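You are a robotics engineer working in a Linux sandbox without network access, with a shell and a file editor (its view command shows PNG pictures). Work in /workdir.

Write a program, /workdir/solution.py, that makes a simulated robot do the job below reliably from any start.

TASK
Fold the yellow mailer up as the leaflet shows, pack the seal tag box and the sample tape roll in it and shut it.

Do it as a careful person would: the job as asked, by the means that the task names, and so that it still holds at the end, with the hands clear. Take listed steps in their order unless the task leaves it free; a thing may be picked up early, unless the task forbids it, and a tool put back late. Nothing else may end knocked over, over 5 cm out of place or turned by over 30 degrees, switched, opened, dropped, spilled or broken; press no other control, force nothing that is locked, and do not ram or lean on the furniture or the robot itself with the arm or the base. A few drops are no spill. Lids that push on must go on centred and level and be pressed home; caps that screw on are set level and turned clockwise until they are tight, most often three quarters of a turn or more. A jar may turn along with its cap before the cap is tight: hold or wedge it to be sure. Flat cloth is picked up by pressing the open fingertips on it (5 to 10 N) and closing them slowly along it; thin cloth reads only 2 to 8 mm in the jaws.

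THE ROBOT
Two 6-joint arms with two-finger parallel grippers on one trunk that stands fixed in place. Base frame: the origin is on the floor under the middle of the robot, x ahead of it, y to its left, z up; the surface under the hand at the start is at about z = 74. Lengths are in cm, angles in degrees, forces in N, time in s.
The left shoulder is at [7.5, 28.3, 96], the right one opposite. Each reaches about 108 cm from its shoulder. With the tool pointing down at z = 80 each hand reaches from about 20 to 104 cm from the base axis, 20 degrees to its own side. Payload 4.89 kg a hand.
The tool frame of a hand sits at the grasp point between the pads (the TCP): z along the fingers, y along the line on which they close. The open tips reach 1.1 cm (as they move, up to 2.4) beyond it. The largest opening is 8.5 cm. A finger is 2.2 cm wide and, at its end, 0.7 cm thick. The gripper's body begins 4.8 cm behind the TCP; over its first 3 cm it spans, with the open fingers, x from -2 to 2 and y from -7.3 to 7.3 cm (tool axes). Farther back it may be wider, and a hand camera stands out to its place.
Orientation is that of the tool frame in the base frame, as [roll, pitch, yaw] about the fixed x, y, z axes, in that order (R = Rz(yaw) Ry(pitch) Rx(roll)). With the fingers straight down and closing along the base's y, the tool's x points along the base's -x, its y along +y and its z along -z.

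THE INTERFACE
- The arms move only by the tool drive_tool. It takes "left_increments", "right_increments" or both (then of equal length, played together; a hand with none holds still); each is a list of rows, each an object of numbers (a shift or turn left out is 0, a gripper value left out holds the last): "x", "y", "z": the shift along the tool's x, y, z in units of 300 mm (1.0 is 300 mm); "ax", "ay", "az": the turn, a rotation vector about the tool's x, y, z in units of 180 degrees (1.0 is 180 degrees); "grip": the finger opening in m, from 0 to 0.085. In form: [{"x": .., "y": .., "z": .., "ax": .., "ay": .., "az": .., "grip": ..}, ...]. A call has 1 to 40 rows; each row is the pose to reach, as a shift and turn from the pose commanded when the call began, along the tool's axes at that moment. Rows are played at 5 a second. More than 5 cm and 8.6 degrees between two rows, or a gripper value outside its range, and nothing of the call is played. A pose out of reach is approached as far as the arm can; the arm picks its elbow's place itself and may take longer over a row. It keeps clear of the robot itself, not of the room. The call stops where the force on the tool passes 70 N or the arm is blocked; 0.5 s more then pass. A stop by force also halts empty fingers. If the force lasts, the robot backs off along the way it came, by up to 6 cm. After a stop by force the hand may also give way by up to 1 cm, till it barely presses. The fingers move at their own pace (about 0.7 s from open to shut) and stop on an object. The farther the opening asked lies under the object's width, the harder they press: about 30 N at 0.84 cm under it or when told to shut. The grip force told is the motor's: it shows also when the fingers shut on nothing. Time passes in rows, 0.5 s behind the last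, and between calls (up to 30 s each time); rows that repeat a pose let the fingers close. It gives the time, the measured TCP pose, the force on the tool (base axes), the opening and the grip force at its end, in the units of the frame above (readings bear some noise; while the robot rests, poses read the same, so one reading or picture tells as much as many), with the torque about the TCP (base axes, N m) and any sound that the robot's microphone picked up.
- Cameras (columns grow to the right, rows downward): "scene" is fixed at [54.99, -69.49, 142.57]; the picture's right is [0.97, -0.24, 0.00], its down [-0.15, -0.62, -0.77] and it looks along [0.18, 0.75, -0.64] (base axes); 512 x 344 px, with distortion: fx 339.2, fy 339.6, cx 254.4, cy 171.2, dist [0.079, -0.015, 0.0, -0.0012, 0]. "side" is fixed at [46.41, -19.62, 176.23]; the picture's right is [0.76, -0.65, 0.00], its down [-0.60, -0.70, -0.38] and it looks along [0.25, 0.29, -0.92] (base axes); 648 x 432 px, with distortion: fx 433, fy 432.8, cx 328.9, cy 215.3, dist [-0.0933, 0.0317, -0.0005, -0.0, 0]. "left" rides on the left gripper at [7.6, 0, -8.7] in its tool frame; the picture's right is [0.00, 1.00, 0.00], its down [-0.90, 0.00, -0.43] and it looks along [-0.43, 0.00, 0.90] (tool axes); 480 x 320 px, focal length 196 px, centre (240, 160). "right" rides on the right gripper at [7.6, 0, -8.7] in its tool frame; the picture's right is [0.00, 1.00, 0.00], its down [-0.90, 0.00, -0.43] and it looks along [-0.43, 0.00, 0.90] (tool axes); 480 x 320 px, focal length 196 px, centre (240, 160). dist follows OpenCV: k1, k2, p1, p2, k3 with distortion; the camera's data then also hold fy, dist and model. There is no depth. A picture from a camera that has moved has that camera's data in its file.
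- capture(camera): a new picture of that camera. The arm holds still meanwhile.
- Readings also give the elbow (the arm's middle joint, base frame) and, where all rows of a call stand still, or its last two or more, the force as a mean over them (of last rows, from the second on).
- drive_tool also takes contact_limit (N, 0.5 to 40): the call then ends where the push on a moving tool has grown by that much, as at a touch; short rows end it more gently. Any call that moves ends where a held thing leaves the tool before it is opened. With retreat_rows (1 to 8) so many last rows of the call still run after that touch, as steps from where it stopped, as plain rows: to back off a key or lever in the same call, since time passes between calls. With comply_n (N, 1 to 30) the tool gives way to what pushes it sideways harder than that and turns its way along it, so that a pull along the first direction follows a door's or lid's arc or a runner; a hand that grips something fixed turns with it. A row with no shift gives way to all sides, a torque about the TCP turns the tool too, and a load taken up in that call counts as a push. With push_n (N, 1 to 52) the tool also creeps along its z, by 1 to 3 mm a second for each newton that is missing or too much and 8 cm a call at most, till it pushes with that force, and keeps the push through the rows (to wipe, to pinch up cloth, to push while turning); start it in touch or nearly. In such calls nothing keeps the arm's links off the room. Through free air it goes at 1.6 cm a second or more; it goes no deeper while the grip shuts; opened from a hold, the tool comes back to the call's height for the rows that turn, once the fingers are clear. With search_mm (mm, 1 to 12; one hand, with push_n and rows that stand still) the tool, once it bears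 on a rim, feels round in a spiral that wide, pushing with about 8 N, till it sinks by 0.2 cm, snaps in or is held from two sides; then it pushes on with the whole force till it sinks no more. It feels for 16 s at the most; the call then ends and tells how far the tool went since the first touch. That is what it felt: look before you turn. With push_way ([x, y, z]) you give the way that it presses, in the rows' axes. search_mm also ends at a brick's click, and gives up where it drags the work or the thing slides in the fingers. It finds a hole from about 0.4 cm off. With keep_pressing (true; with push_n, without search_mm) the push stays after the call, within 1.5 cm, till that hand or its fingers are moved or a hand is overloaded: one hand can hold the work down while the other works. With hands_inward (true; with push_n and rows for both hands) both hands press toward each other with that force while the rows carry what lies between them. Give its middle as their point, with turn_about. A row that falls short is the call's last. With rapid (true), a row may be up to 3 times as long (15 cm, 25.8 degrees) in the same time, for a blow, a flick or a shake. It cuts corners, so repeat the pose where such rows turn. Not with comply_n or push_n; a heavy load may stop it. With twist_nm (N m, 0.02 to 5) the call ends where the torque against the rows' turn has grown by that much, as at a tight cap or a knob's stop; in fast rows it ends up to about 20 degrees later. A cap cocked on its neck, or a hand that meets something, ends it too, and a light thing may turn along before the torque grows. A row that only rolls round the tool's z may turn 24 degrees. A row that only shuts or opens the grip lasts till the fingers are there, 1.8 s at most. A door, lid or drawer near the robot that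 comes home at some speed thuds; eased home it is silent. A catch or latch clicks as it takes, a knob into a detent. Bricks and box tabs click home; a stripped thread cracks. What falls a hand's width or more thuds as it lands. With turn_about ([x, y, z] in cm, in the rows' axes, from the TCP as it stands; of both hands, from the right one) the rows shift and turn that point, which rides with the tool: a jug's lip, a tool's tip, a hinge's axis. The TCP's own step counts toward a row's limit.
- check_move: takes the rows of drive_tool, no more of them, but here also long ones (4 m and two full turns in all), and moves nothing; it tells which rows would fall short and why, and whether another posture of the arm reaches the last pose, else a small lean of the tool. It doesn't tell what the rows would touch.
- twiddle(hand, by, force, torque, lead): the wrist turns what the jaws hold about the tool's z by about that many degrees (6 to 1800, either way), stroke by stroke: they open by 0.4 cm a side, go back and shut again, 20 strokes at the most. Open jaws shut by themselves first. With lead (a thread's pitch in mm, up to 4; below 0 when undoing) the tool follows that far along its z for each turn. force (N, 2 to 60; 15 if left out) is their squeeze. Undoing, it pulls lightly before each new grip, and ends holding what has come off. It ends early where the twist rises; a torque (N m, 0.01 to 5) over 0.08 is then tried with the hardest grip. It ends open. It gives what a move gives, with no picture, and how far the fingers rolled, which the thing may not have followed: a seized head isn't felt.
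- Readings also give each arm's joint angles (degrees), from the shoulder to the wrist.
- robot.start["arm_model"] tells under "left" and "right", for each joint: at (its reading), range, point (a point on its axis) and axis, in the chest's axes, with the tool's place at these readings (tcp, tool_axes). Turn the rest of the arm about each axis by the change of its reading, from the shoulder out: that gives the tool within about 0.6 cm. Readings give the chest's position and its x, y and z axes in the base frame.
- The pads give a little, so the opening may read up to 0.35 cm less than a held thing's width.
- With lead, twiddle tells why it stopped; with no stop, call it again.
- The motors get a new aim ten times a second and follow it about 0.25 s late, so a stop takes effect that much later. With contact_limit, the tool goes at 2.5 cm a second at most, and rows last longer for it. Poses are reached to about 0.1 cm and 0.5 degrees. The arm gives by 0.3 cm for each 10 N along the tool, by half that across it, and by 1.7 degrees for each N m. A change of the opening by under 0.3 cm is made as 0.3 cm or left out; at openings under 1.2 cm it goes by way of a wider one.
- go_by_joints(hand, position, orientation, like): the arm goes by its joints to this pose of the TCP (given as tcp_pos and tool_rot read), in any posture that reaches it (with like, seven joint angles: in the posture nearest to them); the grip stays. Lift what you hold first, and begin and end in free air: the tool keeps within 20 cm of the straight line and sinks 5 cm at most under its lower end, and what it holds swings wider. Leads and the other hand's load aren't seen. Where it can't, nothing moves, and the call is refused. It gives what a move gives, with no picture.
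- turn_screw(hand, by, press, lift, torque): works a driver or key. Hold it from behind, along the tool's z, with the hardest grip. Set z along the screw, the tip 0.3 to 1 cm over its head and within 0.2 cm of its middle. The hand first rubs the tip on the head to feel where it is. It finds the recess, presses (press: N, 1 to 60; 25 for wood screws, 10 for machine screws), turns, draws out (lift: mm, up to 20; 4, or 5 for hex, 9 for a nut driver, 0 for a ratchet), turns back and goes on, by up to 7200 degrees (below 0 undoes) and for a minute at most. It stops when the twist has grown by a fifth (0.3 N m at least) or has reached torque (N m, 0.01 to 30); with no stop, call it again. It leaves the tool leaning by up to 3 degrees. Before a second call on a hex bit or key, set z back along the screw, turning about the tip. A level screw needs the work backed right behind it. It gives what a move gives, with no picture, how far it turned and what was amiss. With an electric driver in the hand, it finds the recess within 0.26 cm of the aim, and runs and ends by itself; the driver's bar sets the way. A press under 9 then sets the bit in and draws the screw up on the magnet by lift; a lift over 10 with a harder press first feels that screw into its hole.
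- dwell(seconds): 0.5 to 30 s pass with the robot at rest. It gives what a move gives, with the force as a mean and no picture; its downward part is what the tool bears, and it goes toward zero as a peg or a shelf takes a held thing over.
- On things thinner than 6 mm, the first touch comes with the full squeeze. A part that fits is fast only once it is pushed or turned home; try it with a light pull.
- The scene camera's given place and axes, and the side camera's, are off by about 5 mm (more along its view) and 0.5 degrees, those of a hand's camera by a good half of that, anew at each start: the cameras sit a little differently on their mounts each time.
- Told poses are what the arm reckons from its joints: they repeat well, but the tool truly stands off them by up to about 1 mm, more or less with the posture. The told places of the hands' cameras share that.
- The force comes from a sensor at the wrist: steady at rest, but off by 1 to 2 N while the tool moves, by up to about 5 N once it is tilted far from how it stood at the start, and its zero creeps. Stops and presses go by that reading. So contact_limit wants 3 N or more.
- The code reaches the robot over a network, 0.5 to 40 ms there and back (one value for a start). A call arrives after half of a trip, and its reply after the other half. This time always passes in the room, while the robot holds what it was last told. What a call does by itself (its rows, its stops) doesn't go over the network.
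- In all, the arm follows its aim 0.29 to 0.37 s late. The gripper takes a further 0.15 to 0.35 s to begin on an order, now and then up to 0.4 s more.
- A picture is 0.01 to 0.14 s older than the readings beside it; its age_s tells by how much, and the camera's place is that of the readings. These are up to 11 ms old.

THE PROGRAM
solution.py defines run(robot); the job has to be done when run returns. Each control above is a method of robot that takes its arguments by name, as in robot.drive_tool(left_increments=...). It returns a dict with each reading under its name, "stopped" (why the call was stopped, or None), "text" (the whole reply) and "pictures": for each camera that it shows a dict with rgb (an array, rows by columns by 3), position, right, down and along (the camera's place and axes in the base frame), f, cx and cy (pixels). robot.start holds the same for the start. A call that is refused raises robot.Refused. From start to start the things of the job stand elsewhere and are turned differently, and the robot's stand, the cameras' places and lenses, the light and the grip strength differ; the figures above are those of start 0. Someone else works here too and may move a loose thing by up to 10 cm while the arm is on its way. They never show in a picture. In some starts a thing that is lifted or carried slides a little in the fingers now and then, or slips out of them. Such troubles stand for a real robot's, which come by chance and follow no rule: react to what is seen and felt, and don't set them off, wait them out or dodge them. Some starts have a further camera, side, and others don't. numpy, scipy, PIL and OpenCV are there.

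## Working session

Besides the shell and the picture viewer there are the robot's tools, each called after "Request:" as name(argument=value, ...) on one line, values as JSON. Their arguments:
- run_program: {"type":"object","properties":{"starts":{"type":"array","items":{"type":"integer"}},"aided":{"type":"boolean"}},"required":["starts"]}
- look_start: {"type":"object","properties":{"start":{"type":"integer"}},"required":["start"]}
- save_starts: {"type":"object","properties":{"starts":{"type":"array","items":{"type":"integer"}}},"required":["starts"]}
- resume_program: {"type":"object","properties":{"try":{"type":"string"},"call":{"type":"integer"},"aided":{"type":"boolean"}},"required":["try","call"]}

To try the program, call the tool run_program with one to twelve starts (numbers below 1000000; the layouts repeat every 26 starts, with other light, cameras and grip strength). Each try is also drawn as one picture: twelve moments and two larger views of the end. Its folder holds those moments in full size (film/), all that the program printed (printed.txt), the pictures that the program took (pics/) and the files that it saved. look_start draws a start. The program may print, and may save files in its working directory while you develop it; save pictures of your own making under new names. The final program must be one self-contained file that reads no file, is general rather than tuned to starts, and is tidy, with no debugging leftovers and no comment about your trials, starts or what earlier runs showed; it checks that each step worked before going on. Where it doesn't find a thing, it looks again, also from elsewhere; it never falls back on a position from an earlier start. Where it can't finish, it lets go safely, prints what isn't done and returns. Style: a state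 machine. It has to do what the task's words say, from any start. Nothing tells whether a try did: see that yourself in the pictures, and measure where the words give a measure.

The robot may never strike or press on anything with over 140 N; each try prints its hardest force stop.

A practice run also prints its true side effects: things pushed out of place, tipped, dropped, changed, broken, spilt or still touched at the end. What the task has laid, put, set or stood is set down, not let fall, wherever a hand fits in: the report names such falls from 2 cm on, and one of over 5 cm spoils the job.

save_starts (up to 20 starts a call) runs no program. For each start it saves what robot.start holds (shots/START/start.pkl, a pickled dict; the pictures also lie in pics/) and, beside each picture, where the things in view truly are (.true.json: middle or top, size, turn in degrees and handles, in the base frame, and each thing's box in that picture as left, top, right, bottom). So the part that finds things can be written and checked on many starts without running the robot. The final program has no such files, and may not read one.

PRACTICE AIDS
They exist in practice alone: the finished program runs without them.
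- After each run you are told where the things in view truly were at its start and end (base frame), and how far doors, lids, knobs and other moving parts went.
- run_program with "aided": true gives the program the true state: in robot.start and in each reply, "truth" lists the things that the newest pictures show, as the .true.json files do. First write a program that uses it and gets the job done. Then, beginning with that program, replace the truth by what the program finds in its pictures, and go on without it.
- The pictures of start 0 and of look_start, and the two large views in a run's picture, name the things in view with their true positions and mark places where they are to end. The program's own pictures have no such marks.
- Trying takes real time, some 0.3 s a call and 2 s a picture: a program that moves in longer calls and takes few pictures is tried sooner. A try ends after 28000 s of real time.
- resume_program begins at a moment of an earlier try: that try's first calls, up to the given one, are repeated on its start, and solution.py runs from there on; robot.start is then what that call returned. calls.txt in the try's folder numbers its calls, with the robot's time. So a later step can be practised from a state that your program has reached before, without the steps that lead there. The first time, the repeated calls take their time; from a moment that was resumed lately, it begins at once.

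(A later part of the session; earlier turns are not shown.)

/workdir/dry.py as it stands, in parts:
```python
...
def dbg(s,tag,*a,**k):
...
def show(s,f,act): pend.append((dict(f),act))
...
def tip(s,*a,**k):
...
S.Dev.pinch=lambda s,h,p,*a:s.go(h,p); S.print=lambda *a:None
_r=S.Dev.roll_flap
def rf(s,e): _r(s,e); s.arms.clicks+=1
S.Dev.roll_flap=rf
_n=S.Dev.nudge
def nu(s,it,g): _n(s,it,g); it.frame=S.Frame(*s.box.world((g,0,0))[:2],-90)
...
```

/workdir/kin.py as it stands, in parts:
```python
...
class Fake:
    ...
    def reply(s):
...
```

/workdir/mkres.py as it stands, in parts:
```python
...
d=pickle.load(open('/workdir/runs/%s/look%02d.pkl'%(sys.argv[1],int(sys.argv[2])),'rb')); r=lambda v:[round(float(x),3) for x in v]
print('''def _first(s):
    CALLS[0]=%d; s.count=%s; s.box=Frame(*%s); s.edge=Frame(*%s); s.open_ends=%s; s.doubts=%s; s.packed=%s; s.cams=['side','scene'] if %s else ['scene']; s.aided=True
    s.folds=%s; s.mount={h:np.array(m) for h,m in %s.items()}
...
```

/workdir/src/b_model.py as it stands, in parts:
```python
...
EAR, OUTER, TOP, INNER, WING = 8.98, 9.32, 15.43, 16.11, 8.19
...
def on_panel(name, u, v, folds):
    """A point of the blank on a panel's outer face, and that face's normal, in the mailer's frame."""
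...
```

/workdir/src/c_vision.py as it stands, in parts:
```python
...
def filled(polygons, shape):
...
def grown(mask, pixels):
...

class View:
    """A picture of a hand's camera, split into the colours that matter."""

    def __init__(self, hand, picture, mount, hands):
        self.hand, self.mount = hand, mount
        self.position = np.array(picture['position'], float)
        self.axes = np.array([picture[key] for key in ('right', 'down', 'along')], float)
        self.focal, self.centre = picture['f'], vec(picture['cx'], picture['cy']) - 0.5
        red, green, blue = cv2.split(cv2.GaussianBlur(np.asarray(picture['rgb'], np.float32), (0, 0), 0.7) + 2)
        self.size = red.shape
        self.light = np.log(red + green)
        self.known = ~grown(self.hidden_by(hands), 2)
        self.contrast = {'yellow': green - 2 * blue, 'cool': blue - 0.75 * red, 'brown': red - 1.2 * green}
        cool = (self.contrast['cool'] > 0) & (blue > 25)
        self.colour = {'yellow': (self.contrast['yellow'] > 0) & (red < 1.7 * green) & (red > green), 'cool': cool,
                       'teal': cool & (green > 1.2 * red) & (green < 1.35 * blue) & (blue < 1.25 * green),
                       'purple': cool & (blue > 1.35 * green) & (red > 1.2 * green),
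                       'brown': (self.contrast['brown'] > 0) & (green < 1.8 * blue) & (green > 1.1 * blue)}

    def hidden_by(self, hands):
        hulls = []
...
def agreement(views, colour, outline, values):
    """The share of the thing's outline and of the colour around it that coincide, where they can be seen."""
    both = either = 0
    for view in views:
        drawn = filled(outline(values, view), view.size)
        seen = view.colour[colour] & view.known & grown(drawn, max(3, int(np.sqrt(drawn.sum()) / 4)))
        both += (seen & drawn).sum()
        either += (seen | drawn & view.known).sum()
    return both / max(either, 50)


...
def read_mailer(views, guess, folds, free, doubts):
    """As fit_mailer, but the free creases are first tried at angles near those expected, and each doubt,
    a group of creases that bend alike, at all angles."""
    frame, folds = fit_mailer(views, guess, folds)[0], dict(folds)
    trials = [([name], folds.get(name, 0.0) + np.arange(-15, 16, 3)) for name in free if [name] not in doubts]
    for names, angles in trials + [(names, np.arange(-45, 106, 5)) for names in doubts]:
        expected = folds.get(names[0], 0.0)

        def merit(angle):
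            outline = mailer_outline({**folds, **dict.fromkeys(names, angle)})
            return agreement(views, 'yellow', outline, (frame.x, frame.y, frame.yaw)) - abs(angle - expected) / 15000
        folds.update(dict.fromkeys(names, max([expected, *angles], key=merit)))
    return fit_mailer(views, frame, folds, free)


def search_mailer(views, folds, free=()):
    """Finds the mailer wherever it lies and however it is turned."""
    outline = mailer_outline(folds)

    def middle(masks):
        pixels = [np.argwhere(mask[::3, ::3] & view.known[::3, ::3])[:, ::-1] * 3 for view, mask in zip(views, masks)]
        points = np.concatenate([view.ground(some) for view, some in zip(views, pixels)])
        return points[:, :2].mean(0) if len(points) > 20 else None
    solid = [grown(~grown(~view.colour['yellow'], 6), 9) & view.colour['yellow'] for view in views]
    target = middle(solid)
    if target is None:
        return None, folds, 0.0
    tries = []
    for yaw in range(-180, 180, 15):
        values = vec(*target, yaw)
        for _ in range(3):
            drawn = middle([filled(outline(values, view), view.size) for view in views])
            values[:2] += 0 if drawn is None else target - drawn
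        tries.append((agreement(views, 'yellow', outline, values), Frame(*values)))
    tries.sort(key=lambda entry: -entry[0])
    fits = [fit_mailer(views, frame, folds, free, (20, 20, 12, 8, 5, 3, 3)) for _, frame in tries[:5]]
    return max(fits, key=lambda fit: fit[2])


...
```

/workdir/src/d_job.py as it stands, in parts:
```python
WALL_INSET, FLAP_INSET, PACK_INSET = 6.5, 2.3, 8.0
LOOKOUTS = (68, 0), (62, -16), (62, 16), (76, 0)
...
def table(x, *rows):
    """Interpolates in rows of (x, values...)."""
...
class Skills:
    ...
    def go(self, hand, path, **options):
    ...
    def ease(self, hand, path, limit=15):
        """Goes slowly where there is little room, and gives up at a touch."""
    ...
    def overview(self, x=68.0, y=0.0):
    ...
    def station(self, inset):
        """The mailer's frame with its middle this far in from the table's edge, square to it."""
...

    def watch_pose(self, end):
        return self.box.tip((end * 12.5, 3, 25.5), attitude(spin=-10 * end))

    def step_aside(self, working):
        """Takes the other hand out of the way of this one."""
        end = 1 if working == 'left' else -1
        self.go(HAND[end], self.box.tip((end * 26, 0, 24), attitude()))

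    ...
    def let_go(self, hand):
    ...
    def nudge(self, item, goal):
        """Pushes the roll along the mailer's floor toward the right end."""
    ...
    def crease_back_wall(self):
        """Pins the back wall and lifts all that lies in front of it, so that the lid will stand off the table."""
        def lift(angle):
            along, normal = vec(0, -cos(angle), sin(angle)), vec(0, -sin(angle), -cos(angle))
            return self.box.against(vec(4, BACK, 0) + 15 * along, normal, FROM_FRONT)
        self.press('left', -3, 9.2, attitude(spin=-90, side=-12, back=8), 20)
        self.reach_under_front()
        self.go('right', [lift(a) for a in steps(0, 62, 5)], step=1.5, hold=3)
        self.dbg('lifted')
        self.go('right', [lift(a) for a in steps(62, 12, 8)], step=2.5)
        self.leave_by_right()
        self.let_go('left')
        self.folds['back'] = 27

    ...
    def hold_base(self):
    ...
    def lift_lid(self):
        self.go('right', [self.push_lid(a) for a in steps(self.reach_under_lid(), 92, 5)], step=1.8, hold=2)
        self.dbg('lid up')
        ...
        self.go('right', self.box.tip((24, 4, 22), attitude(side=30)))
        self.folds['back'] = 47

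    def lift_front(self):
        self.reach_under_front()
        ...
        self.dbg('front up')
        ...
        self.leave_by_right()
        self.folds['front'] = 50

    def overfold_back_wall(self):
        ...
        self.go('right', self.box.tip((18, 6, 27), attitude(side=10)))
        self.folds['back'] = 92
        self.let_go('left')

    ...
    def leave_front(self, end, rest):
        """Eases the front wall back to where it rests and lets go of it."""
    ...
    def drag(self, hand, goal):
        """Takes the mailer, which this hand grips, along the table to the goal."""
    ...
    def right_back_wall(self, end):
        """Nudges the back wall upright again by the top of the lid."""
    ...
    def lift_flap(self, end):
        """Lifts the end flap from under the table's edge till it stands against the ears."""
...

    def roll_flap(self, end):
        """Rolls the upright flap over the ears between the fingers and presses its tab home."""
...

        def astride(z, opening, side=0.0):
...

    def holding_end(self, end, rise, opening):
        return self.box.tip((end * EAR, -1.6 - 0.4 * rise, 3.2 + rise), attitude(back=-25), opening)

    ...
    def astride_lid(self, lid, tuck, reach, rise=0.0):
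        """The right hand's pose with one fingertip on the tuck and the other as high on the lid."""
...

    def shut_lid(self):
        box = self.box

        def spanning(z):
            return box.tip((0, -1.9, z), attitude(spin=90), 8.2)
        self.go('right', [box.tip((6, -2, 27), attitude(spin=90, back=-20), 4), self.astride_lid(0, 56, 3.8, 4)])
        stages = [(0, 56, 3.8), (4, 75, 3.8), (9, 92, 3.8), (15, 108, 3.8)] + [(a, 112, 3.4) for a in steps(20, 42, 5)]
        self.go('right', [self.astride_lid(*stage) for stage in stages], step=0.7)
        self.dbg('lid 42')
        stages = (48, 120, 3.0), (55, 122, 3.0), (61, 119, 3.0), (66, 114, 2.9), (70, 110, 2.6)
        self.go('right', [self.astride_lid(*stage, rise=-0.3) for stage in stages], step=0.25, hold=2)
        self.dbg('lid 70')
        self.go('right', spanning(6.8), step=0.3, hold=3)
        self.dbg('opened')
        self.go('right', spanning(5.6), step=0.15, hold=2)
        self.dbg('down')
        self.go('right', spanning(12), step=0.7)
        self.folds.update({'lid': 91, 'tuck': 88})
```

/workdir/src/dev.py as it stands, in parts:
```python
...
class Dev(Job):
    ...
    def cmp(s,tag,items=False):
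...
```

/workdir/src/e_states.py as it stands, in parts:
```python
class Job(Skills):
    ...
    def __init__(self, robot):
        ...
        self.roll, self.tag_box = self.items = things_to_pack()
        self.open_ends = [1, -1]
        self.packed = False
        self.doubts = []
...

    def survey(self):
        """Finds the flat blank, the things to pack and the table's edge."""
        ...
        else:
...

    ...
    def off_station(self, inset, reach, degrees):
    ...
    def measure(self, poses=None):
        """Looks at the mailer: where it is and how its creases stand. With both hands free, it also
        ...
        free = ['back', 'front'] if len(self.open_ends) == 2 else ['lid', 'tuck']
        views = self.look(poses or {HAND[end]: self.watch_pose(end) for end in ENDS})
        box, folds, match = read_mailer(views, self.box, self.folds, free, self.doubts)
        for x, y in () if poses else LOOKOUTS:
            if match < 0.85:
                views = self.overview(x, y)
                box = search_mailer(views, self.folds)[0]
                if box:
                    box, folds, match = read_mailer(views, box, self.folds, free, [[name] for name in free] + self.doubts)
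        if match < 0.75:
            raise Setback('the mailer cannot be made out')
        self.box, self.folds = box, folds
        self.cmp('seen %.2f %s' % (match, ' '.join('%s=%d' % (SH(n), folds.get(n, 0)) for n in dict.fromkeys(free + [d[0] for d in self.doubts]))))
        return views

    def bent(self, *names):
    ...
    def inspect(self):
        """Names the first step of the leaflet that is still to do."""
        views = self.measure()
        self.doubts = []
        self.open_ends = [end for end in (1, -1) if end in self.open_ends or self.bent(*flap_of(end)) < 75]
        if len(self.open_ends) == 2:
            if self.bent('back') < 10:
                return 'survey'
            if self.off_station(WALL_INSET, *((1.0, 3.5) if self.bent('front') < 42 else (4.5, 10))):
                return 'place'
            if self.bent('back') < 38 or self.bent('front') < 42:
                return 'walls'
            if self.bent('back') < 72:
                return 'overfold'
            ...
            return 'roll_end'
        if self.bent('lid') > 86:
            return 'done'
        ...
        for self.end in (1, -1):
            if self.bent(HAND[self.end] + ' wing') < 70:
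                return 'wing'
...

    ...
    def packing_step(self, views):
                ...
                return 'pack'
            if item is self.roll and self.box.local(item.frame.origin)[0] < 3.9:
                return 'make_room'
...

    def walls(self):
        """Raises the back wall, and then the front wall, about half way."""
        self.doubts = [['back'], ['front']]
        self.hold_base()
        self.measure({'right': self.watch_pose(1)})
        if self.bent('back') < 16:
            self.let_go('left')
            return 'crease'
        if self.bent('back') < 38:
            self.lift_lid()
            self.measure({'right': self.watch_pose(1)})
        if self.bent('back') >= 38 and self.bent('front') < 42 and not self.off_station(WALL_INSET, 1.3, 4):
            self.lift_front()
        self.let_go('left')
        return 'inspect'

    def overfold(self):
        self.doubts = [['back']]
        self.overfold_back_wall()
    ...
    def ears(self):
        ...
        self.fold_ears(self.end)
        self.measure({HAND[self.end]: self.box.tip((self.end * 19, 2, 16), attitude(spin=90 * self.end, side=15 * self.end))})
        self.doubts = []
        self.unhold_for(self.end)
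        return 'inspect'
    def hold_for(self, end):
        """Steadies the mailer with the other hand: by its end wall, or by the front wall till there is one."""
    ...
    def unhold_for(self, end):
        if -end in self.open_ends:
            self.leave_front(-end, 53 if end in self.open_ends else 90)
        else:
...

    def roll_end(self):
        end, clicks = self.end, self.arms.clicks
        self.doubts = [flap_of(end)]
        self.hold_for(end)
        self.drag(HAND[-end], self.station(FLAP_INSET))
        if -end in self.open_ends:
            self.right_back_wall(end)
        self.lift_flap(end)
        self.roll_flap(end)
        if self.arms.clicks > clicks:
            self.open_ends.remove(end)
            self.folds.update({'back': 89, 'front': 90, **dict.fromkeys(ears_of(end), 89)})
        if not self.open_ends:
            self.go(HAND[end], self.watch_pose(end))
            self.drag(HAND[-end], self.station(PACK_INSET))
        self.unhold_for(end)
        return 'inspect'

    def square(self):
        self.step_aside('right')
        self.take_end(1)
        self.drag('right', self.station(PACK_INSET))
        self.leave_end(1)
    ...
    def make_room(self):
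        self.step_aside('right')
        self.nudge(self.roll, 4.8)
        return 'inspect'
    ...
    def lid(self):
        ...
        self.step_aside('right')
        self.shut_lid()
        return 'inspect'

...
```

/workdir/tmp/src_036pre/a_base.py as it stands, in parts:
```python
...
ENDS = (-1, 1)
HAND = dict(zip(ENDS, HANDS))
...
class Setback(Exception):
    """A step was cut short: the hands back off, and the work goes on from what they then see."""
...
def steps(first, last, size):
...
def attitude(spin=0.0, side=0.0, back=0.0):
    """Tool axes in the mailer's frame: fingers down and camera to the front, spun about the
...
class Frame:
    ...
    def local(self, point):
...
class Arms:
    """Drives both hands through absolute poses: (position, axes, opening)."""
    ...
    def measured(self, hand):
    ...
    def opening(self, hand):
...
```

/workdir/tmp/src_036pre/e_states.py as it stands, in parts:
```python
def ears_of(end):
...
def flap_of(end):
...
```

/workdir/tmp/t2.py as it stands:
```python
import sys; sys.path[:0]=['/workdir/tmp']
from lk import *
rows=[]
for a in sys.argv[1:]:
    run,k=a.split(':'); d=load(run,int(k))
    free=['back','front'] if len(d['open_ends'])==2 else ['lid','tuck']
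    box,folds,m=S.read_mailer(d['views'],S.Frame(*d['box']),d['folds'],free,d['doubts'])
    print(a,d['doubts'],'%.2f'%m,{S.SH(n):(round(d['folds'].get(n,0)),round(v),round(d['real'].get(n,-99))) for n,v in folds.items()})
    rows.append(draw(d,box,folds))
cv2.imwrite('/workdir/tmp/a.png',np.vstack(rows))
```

View /workdir/tmp/a.png

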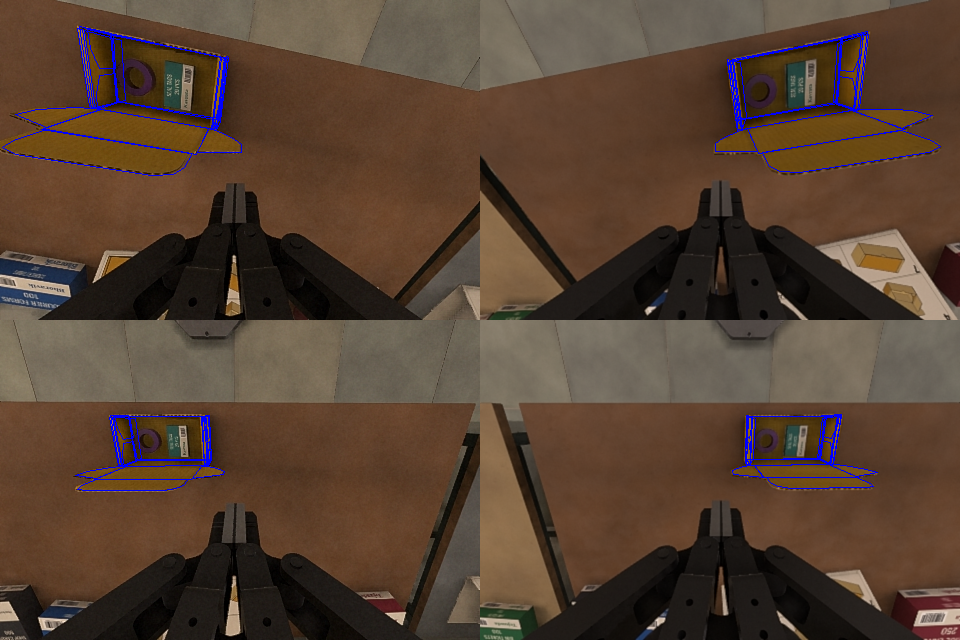

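```bash
cd /workdir && python3 - <<'E'
s=open('src/c_vision.py').read()
s=s.replace('''class View:''','''def solid(mask):
    """The mask with its cracks and holes filled."""
    outlines = cv2.findContours(grown(mask, 2).astype(np.uint8), cv2.RETR_EXTERNAL, cv2.CHAIN_APPROX_SIMPLE)[0]
    return ~grown(cv2.drawContours(np.zeros(mask.shape, np.uint8), outlines, -1, 1, cv2.FILLED) == 0, 2)


class View:''')
s=s.replace('''(green > 1.1 * blue)}
''','''(green > 1.1 * blue)}
        self.lacks = {'yellow': self.known & ~solid(self.colour['yellow']), 'cool': self.known & ~cool}
''')
s=s.replace("either += (seen | drawn & view.known).sum()","either += (seen | drawn & view.lacks[colour]).sum()")
s=s.replace("        self.light = np.log(red + green)\n","")
s=s.replace("    solid = [grown(~grown(~view.colour['yellow'], 6), 9) & view.colour['yellow'] for view in views]\n    target = middle(solid)",
            "    target = middle([grown(~grown(~view.colour['yellow'], 6), 9) & view.colour['yellow'] for view in views])")
s=s.replace('''        expected = folds.get(names[0], 0.0)

''','''        expected = folds.get(names[0], 0.0)
        if names[0] not in free:
            angles = angles[abs(angles - expected) > 12]

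''')
open('src/c_vision.py','w').write(s)

s=open('src/d_job.py').read()
old=s[s.index('    def roll_flap(self'):s.index('    def holding_end')]
new='''    def astride(self, end, z, opening, side=0.0):
        """The pose of this end's hand with the end wall between its fingers and their tips this high."""
        self.show(dict.fromkeys(flap_of(end), 90), ' '.join(flap_of(end)))
        v, back = table(z, (2.1, 3.0, -36), (3.6, -0.7, -15), (8, -1.5, -15))
        return self.box.tip((end * EAR, v, z), attitude(side=end * side, back=back), opening)

    def roll_flap(self, end):
        """Tips the upright flap over the ears and brings it down between the fingers."""
        self.go(HAND[end], [self.astride(end, 9.8, 0, 8), self.astride(end, 8.3, 6, 8)], step=0.3, hold=3)
        self.go(HAND[end], [self.astride(end, 3.6, 6, 6), self.astride(end, 1.9, 6)], step=0.7)
        self.dbg('in')

    def catch_flap(self, end):
        """Takes a flap that has sprung half open between the fingers again."""
        def around(angle, opening, out=0.0):
            axes = attitude(side=end * (105 - angle), back=-15)
            point, normal = on_panel(HAND[end] + ' outer', end * (OUTER + 4.3), -1, {HAND[end] + ' outer': angle})
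            self.show({**dict.fromkeys(flap_of(end), 55), HAND[end] + ' outer': angle}, ' '.join(flap_of(end)))
            return self.box.tip(point + 0.2 * normal + end * opening / 2 * axes[:, 1] - out * axes[:, 2], axes, opening)
        rest = np.clip(self.bent(HAND[end] + ' outer') - 6, 38, 70)
        self.go(HAND[end], [self.box.tip((end * 22, -3, 18), attitude(side=end * 30), 7), around(rest, 7, 7)], step=3)
        self.ease(HAND[end], around(rest, 7))
        self.go(HAND[end], [around(a, 7) for a in steps(rest, 88, 6)] + [around(88, 4.2)], step=0.4, swing=4)
        self.dbg('caught')
        self.go(HAND[end], self.astride(end, 1.9, 4.5), step=0.5, swing=4)
        self.dbg('in')

    def latch_flap(self, end):
        """Squeezes the rolled flap onto the ears and bears down till its tab clicks. Gives the angle
        at which the flap should now stand."""
        hand, clicks = HAND[end], self.arms.clicks
        for depth in 0.2, -0.3, -0.6:
            closing = (1.9, 4.5), (1.9, 3.0), (2.0, 1.8), (2.1, 0, 2)
            self.go(hand, [self.astride(end, *stage) for stage in closing], step=0.1, hold=5)
            thickness = self.arms.opening(hand)
            self.dbg('pinch %.1f %.1f' % (thickness, self.arms.reply[hand + '_grip_force']))
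            if 0.75 < thickness < 1.25:
                self.go(hand, self.astride(end, depth, 0, 2), step=0.2, hold=2)
                self.dbg('down %.2f' % self.box.local(self.arms.measured(hand)[0] + 2.4 * self.arms.measured(hand)[1][:, 2])[2])
                self.go(hand, self.astride(end, 1.7, 0, 2), step=0.5)
            if thickness < 0.75 or self.arms.clicks > clicks:
                break
        self.go(hand, self.astride(end, 1.9, 2.6), hold=3)
        self.go(hand, [self.astride(end, z, 2.6) for z in (3.6, 10)], step=2)
        self.dbg('free')
        return 90 if self.arms.clicks > clicks else 50 if thickness > 0.75 else 0

'''
s=s.replace(old,new)
open('src/d_job.py','w').write(s)

s=open('src/e_states.py').read()
s=s.replace("        self.open_ends = [1, -1]\n","")
s=s.replace('''    def survey(self):''','''    @property
    def open_ends(self):
        return [end for end in (1, -1) if self.bent(*flap_of(end)) < 75]

    def survey(self):''')
s=s.replace("        self.open_ends = [end for end in (1, -1) if end in self.open_ends or self.bent(*flap_of(end)) < 75]\n","")
old=s[s.index("        box, folds, match = read_mailer(views, self.box"):s.index("        self.cmp('seen")]
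new='''        box, folds, match = read_mailer(views, self.box, self.folds, free, self.doubts)
        for x, y in () if poses else LOOKOUTS:
            if match < 0.85:
                wide = self.overview(x, y)
                guess = search_mailer(wide, self.folds)[0] or self.box
                fit = read_mailer(wide, guess, self.folds, free, [[name] for name in free] + self.doubts)
                if fit[2] > match:
                    views, (box, folds, match) = wide, fit
        if match < 0.75:
            raise Setback('the mailer cannot be made out')
        self.box, self.folds, doubts, self.doubts = box, folds, self.doubts, []
'''
s=s.replace(old,new).replace("[d[0] for d in self.doubts]))))","[d[0] for d in doubts]))))")
s=s.replace("        views = self.measure()\n        self.doubts = []\n","        views = self.measure()\n")
s=s.replace("side=15 * self.end))})\n        self.doubts = []\n","side=15 * self.end))})\n")
old=s[s.index("    def walls(self"):s.index("    def overfold(self")]
new='''    def walls(self):
        """Raises the back wall, and then the front wall, about half way."""
        self.hold_base()
        self.measure({'right': self.watch_pose(1)})
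        if self.bent('back') < 16:
            self.let_go('left')
            return 'crease'
        if self.bent('back') < 34:
            self.doubts = [['back']]
            self.lift_lid()
            self.measure({'right': self.watch_pose(1)})
        if self.bent('back') >= 34 and self.bent('front') < 40 and not self.off_station(WALL_INSET, 1.3, 4):
            self.doubts = [['front']]
            self.lift_front()
        self.let_go('left')
        return 'inspect'

'''
s=s.replace(old,new)
s=s.replace("self.bent('front') < 42 else","self.bent('front') < 40 else").replace("if self.bent('back') < 38 or self.bent('front') < 42:","if self.bent('back') < 32 or self.bent('front') < 40:")
s=s.replace("if self.bent('back') < 72:","if self.bent('back') < 66:")
old=s[s.index("    def roll_end(self"):s.index("    def square(self")]
new='''    def roll_end(self):
        end = self.end
        self.doubts = [flap_of(end)]
        self.hold_for(end)
        self.drag(HAND[-end], self.station(FLAP_INSET))
        if -end in self.open_ends:
            self.right_back_wall(end)
        if self.bent(*flap_of(end)) > 30:
            self.catch_flap(end)
        else:
            self.lift_flap(end)
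            self.roll_flap(end)
        self.folds.update(dict.fromkeys(flap_of(end), self.latch_flap(end)))
        self.measure({HAND[end]: self.watch_pose(end)})
        if end not in self.open_ends:
            self.folds.update({'back': 89, 'front': 90, **dict.fromkeys(ears_of(end) + flap_of(end), 90)})
        if not self.open_ends:
            self.drag(HAND[-end], self.station(PACK_INSET))
        self.unhold_for(end)
        return 'inspect'

'''
s=s.replace(old,new)
open('src/e_states.py','w').write(s)
s=open('src/d_job.py').read()
s=s.replace("self.folds['back'] = 47","self.folds['back'] = 39").replace("self.folds['back'] = 27","self.folds['back'] = 25").replace("self.folds['back'] = 92","self.folds['back'] = 94").replace("self.folds['front'] = 50","self.folds['front'] = 49")
open('src/d_job.py','w').write(s)
s=open('src/e_states.py').read()
s=s.replace("self.leave_front(-end, 53 if","self.leave_front(-end, 50 if")
open('src/e_states.py','w').write(s)
s=open('mkres.py').read()
s=s.replace("s.open_ends=%s;","_=%s;")
open('mkres.py','w').write(s)
s=open('dry.py').read()
old=s[s.index("_r=S.Dev.roll_flap"):s.index("_n=S.Dev.nudge")]
s=s.replace(old,"""_r=S.Dev.latch_flap; tries=[0]
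_o=S.Arms.opening
def rf(s,e):
    S.Arms.opening=lambda *a:1.0; _r(s,e); S.Arms.opening=_o; tries[0]+=1; return 50 if os.environ.get('SPRUNG') and tries[0]%2 else 90
S.Dev.latch_flap=rf
""")
open('dry.py','w').write(s)
E
: > exp.py; ./build.sh; python3 tmp/t2.py 037_start19:26 037_start19:27 036_start0:11 036_start19:17| cut -c1-60; SPRUNG=1 python3 dry.py 0 crease pack | grep -v -e crease -e walls -e overfold | sort | uniq -c
```

```text
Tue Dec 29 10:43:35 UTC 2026
037_start19:26 [] 0.95 {'back': (89, 89, -99), 'front': (90,
037_start19:27 [] 0.96 {'back': (89, 89, -99), 'front': (90,
036_start0:11 [['left back ear'], ['left front ear']] 0.97 {
036_start19:17 [['right outer', 'right top', 'right inner']]
      2   -- roll_end down -0.29  Lbody:left_inner=0.0 
      2   -- roll_end down -0.29  Rbody:right_inner=0.0 
      2   -- roll_end down -0.59  Lbody:front=0.0 Lbody:left_top=0.1 Lbody:left_inner=0.0 
      2   -- roll_end down -0.59  Rbody:front=0.0 Rbody:right_top=0.1 Rbody:right_inner=0.0 
      2   -- roll_end down 0.21  Lbody:left_inner=0.0 
      2   -- roll_end down 0.21  Rbody:right_inner=0.0 
      2   -- roll_end free  Lbody:left_inner=0.1 
      2   -- roll_end free  Rbody:right_inner=0.1 
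      1   -- roll_end lift Lj4=7.7  
      1   -- roll_end lift Rj4=7.6  
      2   -- roll_end pinch 1.0 0.  Lbody:left_inner=0.0 
      4   -- roll_end pinch 1.0 0.  Lbody:left_inner=0.1 
      2   -- roll_end pinch 1.0 0.  Rbody:right_inner=0.0 
      4   -- roll_end pinch 1.0 0.  Rbody:right_inner=0.1 
```

```bash
cd /workdir && python3 mkres.py 036_start19 17 > exp.py; cat exp.py | cut -c1-260; ./build.sh; grep -n "def catch_flap" src/d_job.py
```

```text
def _first(s):
    CALLS[0]=189; s.count=17; s.box=Frame(*[60.859, -0.001, -90.034]); s.edge=Frame(*[58.559, 0.0, -90.034]); _=[1, -1]; s.doubts=[['right outer', 'right top', 'right inner']]; s.packed=False; s.cams=['side','scene'] if True else ['scene']; s.aided=True
    s.folds={'back': 80, 'front': 53, 'left back ear': 86, 'right back ear': 86, 'left front ear': 82, 'right front ear': 86, 'right outer': 90, 'right top': 90, 'right inner': 90}; s.mount={h:np.array(m) for h,m in {'left': [0.192, -0.015, 0.254, -0.212, -0.1
    for h in HANDS: s.arms.aim[h]=s.arms.aim[h][:2]+(0.0 if s.arms.opening(h)<.2 else s.arms.opening(h),)
    return 'inspect'
Dev.first_state=_first
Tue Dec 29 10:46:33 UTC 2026
335:    def catch_flap(self, end):call 189
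```

Request:
resume_program(try="036_start19", call=189, aided=true)

```text
start 19: the program ran to its end; ended at 702 s after 166 calls; force stops 0; side effects: none; picture: runs/038_start19/film.png
truly, at the start (base frame, cm): yellow mailer middle [78.0, 8.0, 74.1], turned -103.0 degrees; seal tag box middle [68.1, 27.9, 74.8], turned 145.0 degrees; yellow mailer inside top [78.4, 7.9, 74.3], turned -103.0 degrees; sample tape roll middle [78.1, -21.2, 74.9], turned -95.0 degrees; yellow mailer left front ear middle [72.7, 20.8, 74.1], turned to -0.0 degrees (shut 90.0, open 0.0); yellow mailer front wall middle [70.1, 9.8, 74.1], turned to 0.0 degrees (shut 90.0, open 0.0); yellow mailer left wall top middle [81.5, 23.4, 74.1], turned to -0.0 degrees (shut 90.0, open 0.0); yellow mailer left inner wall middle [82.3, 26.6, 74.1], turned to -0.0 degrees (shut 90.0, open 0.0); yellow mailer left outer wall middle [80.8, 20.1, 74.1], turned to -0.0 degrees (shut 90.0, open 0.0); yellow mailer right front ear middle [67.7, -1.2, 74.1], turned to -0.0 degrees (shut 90.0, open 0.0); yellow mailer left back ear middle [88.4, 17.2, 74.1], turned to 0.0 degrees (shut 90.0, open 0.0)
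truly, at the end (base frame, cm): yellow mailer right wall top middle [67.0, -9.4, 80.3], turned to 82.7 degrees (shut 90.0, open 0.0); yellow mailer left wall top middle [66.8, 8.6, 80.3], turned to 82.7 degrees (shut 90.0, open 0.0); yellow mailer right lid wing middle [66.9, -8.6, 78.1], turned to 88.9 degrees (shut 90.0, open 0.0); yellow mailer left lid wing middle [66.8, 7.8, 78.2], turned to 88.9 degrees (shut 90.0, open 0.0); yellow mailer right inner wall middle [67.0, -9.0, 77.4], turned to 96.6 degrees (shut 90.0, open 0.0); yellow mailer lid middle [66.9, -0.4, 80.4], turned to 87.3 degrees (shut 90.0, open 0.0); yellow mailer left inner wall middle [66.8, 8.2, 77.4], turned to 96.6 degrees (shut 90.0, open 0.0); yellow mailer right outer wall middle [67.0, -9.7, 77.2], turned to 89.6 degrees (shut 90.0, open 0.0); yellow mailer left outer wall middle [66.8, 9.0, 77.2], turned to 89.6 degrees (shut 90.0, open 0.0); yellow mailer back wall middle [72.0, -0.3, 77.2], turned to 91.2 degrees (shut 90.0, open 0.0); yellow mailer tuck flap middle [62.0, -0.4, 77.8], turned to 92.3 degrees (shut 90.0, open 0.0); yellow mailer front wall middle [61.7, -0.4, 77.2], turned to 89.2 degrees (shut 90.0, open 0.0)
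truly, parts that move: yellow mailer left front ear turns from 90 (shut) to 0 (open) degrees: -0 at the start, -0 to 90 on the way, 89.4 at the end; yellow mailer front wall turns from 90 (shut) to 0 (open) degrees: 0 at the start, 0 to 92.6 on the way, 89.2 at the end; yellow mailer left wall top turns from 90 (shut) to 0 (open) degrees: -0 at the start, -0 to 98.1 on the way, 82.7 at the end; yellow mailer left inner wall turns from 90 (shut) to 0 (open) degrees: -0 at the start, -0 to 109.6 on the way, 96.6 at the end; yellow mailer left outer wall turns from 90 (shut) to 0 (open) degrees: -0 at the start, -0 to 90.4 on the way, 89.6 at the end; yellow mailer right front ear turns from 90 (shut) to 0 (open) degrees: -0 at the start, -0 to 90 on the way, 89.4 at the end; yellow mailer left back ear turns from 90 (shut) to 0 (open) degrees: 0 at the start, 0 to 90 on the way, 89.5 at the end; yellow mailer tuck flap turns from 90 (shut) to 0 (open) degrees: 1 at the start, 0.8 to 114.4 on the way, 92.3 at the end
```

```bash
cd /workdir; ./lg 038_start19 170 | sed -e 's/ lbe=[0-9]*//; s/ rbe=[0-9]*//; s/ liw=9[67] low=90 lwt=8[34]//; s/ riw=9[67] row=90 rwt=8[34]//'
```

```text
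*18 seen 0.96 lid=8 tuck=-5 ro=50 (60.8 -0.1 -90.4) d[0.03 0.09] 0.6 bw=85 lfe=84 rfe=85 riw=57 row=50 rwt=51 
== roll_end 1 t=400 c=193
 pinched 0.29 L[ 3 -0 2] R [ 1 -0 0]
 front upright d[0.01 0.09] 0.3 bw=84 fw=91 lfe=84 rfe=87 riw=57 L[0 0 1] R [ 1 -0 0]
 back pushed d[0.08 0.07] 0.1 t1 bw=92 fw=93 lid=4 L[1 0 0] R [-0 0 0]
 back free d[0 0.1] 0.3 fw=91 lid=1 L[0 1 2] R [0 0 1]
 caught d[-0 0.12] 0.5 rfe=89 row=86 rwt=58 L[-1 0 2] R [ 1 0 -1]
 in d[0.04 0.1 ] 0.4 riw=84 row=88 rwt=74 L[0 0 4] R [0 1 1]
 pinch 1.0 20.8 d[-0.04 0.1 ] 0.4 riw=110 row=90 rwt=70 L[-1 -1 3] R [ 3 2 -1]
 # heard: click
 down 1.76 d[-0.04 0.1 ] 0.4 riw=98 rwt=82 L[-0 0 1] R [ 4 -0 30]
 free d[0.02 0.1 ] 0.3 L[0 0 2] R [ 1 0 -0]
*19 seen 0.94 lid=17 tuck=-6 ro=90 (61.1 0.1 -89.2) d[ 0.09 -0.12] -0.6 bw=91 fw=91 lfe=84 rfe=90 riw=97 
*20 seen 0.95 lid=3 tuck=-2 (61.2 -0.0 -89.0) d[-0.09 -0.04] 0.4 bw=91 lfe=84 rfe=89 
== roll_end -1 t=463 c=228
 pinched 0.97 L[0 0 0] R [ 0 1 -0]
 lift d[-0.1 0.01] -0.2 lfe=89 liw=4 low=90 lwt=4 L[0 0 0] R [ 1 1 -0]
 in d[-0.11 0 ] -0.2 bw=88 liw=53 lwt=98 L[ 4 -1 1] R [-1 1 -0]
 pinch 1.0 18.9 d[-0.1 -0.04] 0.0 liw=110 lwt=70 L[ 2 1 -2] R [1 0 2]
 # heard: click
 down 1.67 d[-0.05 -0.07] -0.0 liw=98 lwt=82 L[-0 -1 27] R [ 3 -1 0]
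 free d[-0.1 -0.04] 0.0 L[1 1 0] R [ 1 1 -0]
*21 seen 0.97 lid=0 tuck=1 lo=90 (60.8 0.0 -89.9) d[-0.06 0.08] -0.2 bw=89 fw=90 liw=97 rfe=90 riw=98 row=90 rwt=83 
*22 seen 0.96 lid=1 tuck=0 (66.7 -0.1 -89.8) d[-0.11 -0.13] 0.1 liw=97 low=90 lwt=82 
 sample tape roll 0.84 [33.71 9.15] L[-0 0 0] R [ 0 -1 0]
== pack t=517 c=257
 grip 5.57 20.0 L[-0 0 0] R [ 0 0 -0]
 set down 0.00 L[0 0 1] R [ 0 -0 1]
*24 seen 0.95 lid=0 tuck=0 (66.6 0.0 -89.9) d[-0.01 -0.08] 0.2 liw=97 low=90 lwt=82 
 sample tape roll 0.76 [1.41 0.39] L[0 0 0] R [ 0 -0 0]
== make_room t=543 c=272
*25 seen 0.95 lid=0 tuck=0 (66.7 0.0 -89.9) d[ 0.07 -0.1 ] 0.2 liw=97 low=90 lwt=82 
 sample tape roll 0.73 [5.03 0.35] L[0 0 0] R [ 0 -0 -0]
 seal tag box 0.87 [-36.33 -0.56] L[0 0 0] R [ 0 -0 -0]
== pack t=556 c=281
 grip 4.51 11.8 L[1 1 1] R [-0 -1 -0]
 STOP row 18 (left hand): the force on the tool changed by as much as was asked; the commanded 
 set down 0.22 L[1 0 1] R [ 0 -1 0]
*27 seen 0.95 lid=0 tuck=0 (66.7 -0.1 -89.8) d[-0.1 -0.11] 0.1 liw=97 low=90 lwt=82 
 sample tape roll 0.74 [4.82 0.36] L[0 0 0] R [-0 -0 0]
 seal tag box 0.87 [-2.49 0.49] L[0 0 0] R [-0 -0 0]
== wing 1 t=581 c=296
 pinched 0.97 L[ 1 -1 0] R [-0 -0 0]
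 wing over d[-0.04 0.1 ] 1.4 lid=-4 rlw=161 L[1 1 0] R [ 1 -1 -1]
*28 seen 0.95 lid=-1 tuck=-1 rw=88 (66.8 -0.3 -89.3) d[-0.15 -0.09] 0.3 lid=-2 riw=97 rlw=88 row=90 rwt=83 
== wing -1 t=609 c=310
 pinched 0.97 L[0 0 0] R [ 1 1 -0]
 wing over d[0.01 0.07] -0.8 llw=160 rlw=88 L[1 1 1] R [2 2 0]
*29 seen 0.95 lid=0 tuck=-1 lw=75 (66.8 -0.4 -89.9) d[-0.15 -0.1 ] 0.2 lid=-1 liw=97 llw=88 low=90 lwt=83 riw=97 rlw=88 row=90 rwt=83 
== tuck t=637 c=324
 pinched 0.97 L[2 0 0] R [ 0 -0 0]
 pinched 0.33 L[2 1 0] R [ 1 -0 0]
 tuck over d[-0 0.1] 1.1 bw=86 lid=-9 llw=88 tf=104 L[3 3 1] R [-3 -0 3]
*30 seen 0.94 lid=-1 tuck=53 (66.9 -0.5 -89.4) d[-0.15 -0.11] 0.3 lid=-1 liw=97 llw=88 low=90 lwt=83 riw=97 rlw=88 row=90 rwt=83 tf=54 
== lid t=671 c=340
 lid 42 d[-0.15 -0.11] 0.4 bw=91 lid=33 tf=114 L[0 0 1] R [ 2 -1 6]
 lid 70 d[-0.18 0.26] -0.0 lid=62 L[1 0 1] R [-1 2 6]
 opened d[-0.18 -0.08] -0.1 lid=70 tf=104 L[1 1 1] R [2 1 6]
 down d[-0.18 -0.08] -0.1 lid=87 tf=92 L[1 0 1] R [ 1 -0 6]
*31 seen 0.94 lid=96 tuck=88 (66.9 -0.7 -89.4) d[-0.3 0.03] 0.0 lid=87 liw=97 llw=89 low=90 lwt=83 rfe=89 riw=97 rlw=89 row=90 rwt=83 
The mailer is folded, packed and shut.
```

View /workdir/runs/038_start19/film.png

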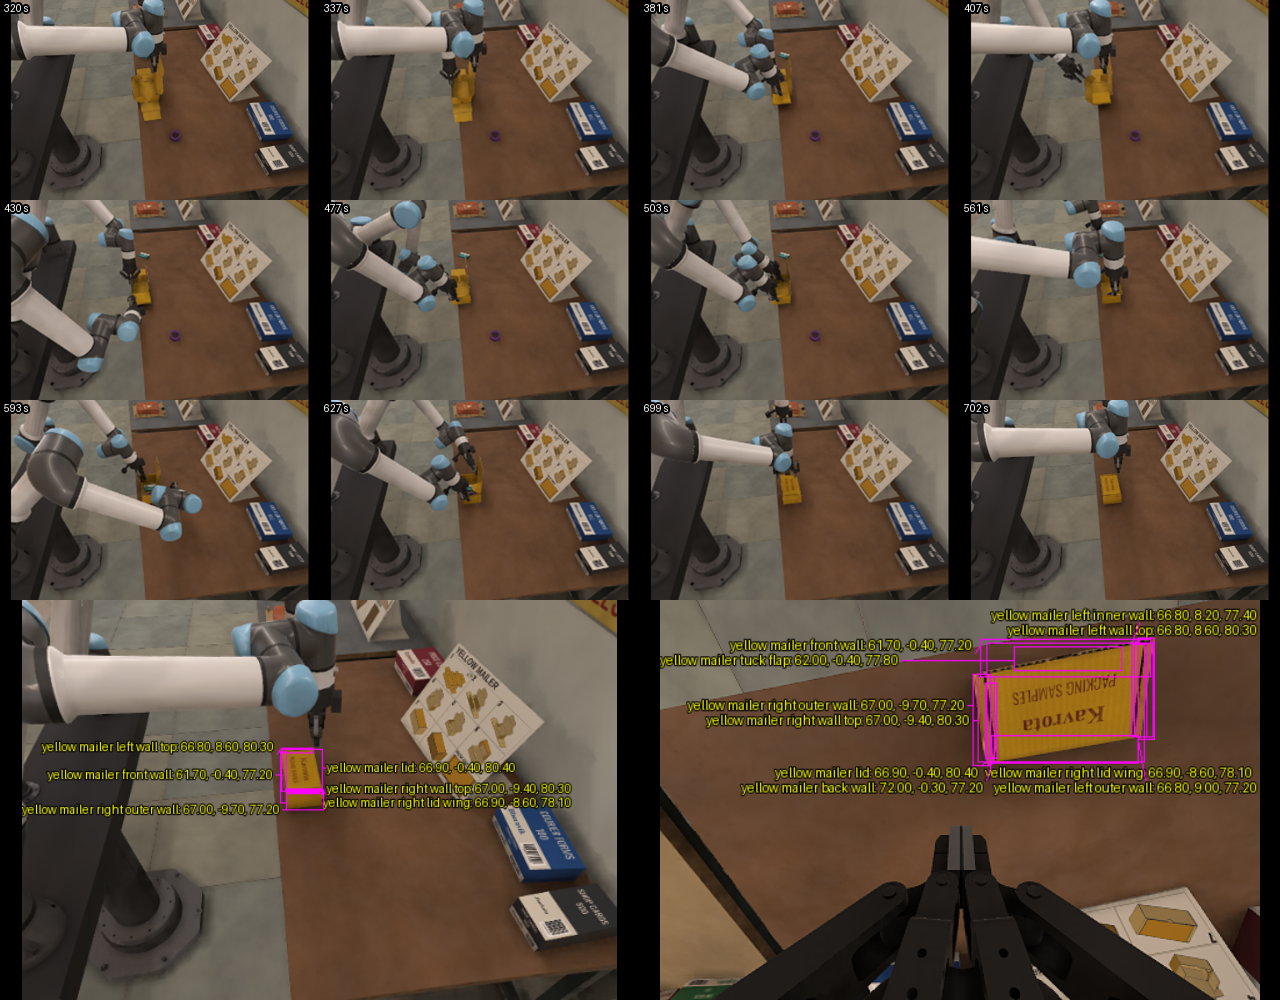

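```bash
cd /workdir
python3 - <<'E'
s=open('src/d_job.py').read()
old=s[s.index("    def watch_pose"):s.index("    def step_aside")]
new='''    def watch_pose(self, end, from_side=False):
        if from_side:
            return self.box.tip((end * 19, 2, 16), attitude(spin=90 * end, side=15 * end))
        return self.box.tip((end * 12.5, 3, 25.5), attitude(spin=-10 * end))

'''
s=s.replace(old,new)
old=s[s.index("    def shut_lid"):]
new='''    def shut_lid(self):
        """Squeezes the tuck under the lid and guides it in behind the front wall."""
        def spanning(z):
            return self.box.tip((0, -1.9, z), attitude(spin=90), 8.2)
        ajar = max(self.bent('lid'), 0)
        self.go('right', [self.box.tip((6, -2, 27), attitude(spin=90, back=-20), 4), self.astride_lid(ajar, 56, 3.8, 4)])
        stages = [(lid + ajar * (1 - lid / 20), tuck, 3.8) for lid, tuck in ((0, 56), (4, 75), (9, 92), (15, 108))]
        stages += [(lid, 112, 3.4) for lid in steps(20, 42, 5)]
        self.go('right', [self.astride_lid(*stage) for stage in stages], step=0.7)
        self.dbg('lid 42')
        stages = (48, 120, 3.0), (55, 122, 3.0), (61, 119, 3.0), (66, 114, 2.9), (70, 110, 2.6)
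        self.go('right', [self.astride_lid(*stage, rise=-0.3) for stage in stages], step=0.25, hold=2)
        self.dbg('lid 70')
        self.go('right', spanning(6.8), step=0.3, hold=3)
        self.go('right', spanning(5.6), step=0.15, hold=2)
        self.dbg('down')
        self.go('right', spanning(12), step=0.7)
        self.folds.update({'lid': 90, 'tuck': 90})

    def press_lid(self):
        """Presses the lid flush, unless something bears it up."""
        poses = [self.box.tip((0, -3.4, z), attitude(spin=90)) for z in (13, 9, 6.05)]
        self.go('right', poses[:2], step=2, hold=2)
        self.go('right', poses[2], limit=14)
        self.dbg('pressed')
        self.go('right', poses[0], step=1.5)
        self.folds['lid'] = 90
'''
s=s.replace(old,new)
open('src/d_job.py','w').write(s)
s=open('src/e_states.py').read()
s=s.replace("{HAND[end]: self.watch_pose(end) for end in ENDS})","{HAND[end]: self.watch_pose(end, self.bent('lid') > 75) for end in ENDS})")
s=s.replace("self.box.tip((self.end * 19, 2, 16), attitude(spin=90 * self.end, side=15 * self.end))","self.watch_pose(self.end, from_side=True)")
s=s.replace("""        self.folds.update(dict.fromkeys(flap_of(end), self.latch_flap(end)))
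        self.measure({HAND[end]: self.watch_pose(end)})
        if end not in self.open_ends:
            self.folds.update({'back': 89, 'front': 90, **dict.fromkeys(ears_of(end) + flap_of(end), 90)})
""","""        self.folds.update({'back': 89, **dict.fromkeys(flap_of(end), self.latch_flap(end))})
        self.measure({HAND[end]: self.watch_pose(end)})
        if end not in self.open_ends:
            self.folds.update({'back': 89, 'front': 90, **dict.fromkeys(ears_of(end) + flap_of(end), 90)})
""")
s=s.replace("if self.bent('lid') > 86:","if self.bent('lid') > 85:")
s=s.replace("' wing') < 70:","' wing') < 55:")
s=s.replace("[0] < 3.9:","[0] < 3.8:").replace("self.nudge(self.roll, 4.8)","self.nudge(self.roll, 4.4)")
s=s.replace("        self.shut_lid()\n","        if self.bent('lid') < 72:\n            self.shut_lid()\n        self.press_lid()\n")
open('src/e_states.py','w').write(s)
E
: > exp.py; ./build.sh; python3 dry.py 0 crease | grep -v -e crease -e walls -e overfold -e 'body:...._inner' -e 'body:....._inner'; cp -r src tmp/src_039
```

```text
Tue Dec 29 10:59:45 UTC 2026
  -- roll_end lift Rj4=7.6  
  -- roll_end lift Lj4=7.7  
  -- tuck tuck over hands=2.2  
  -- tuck end hands=2.2  
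```

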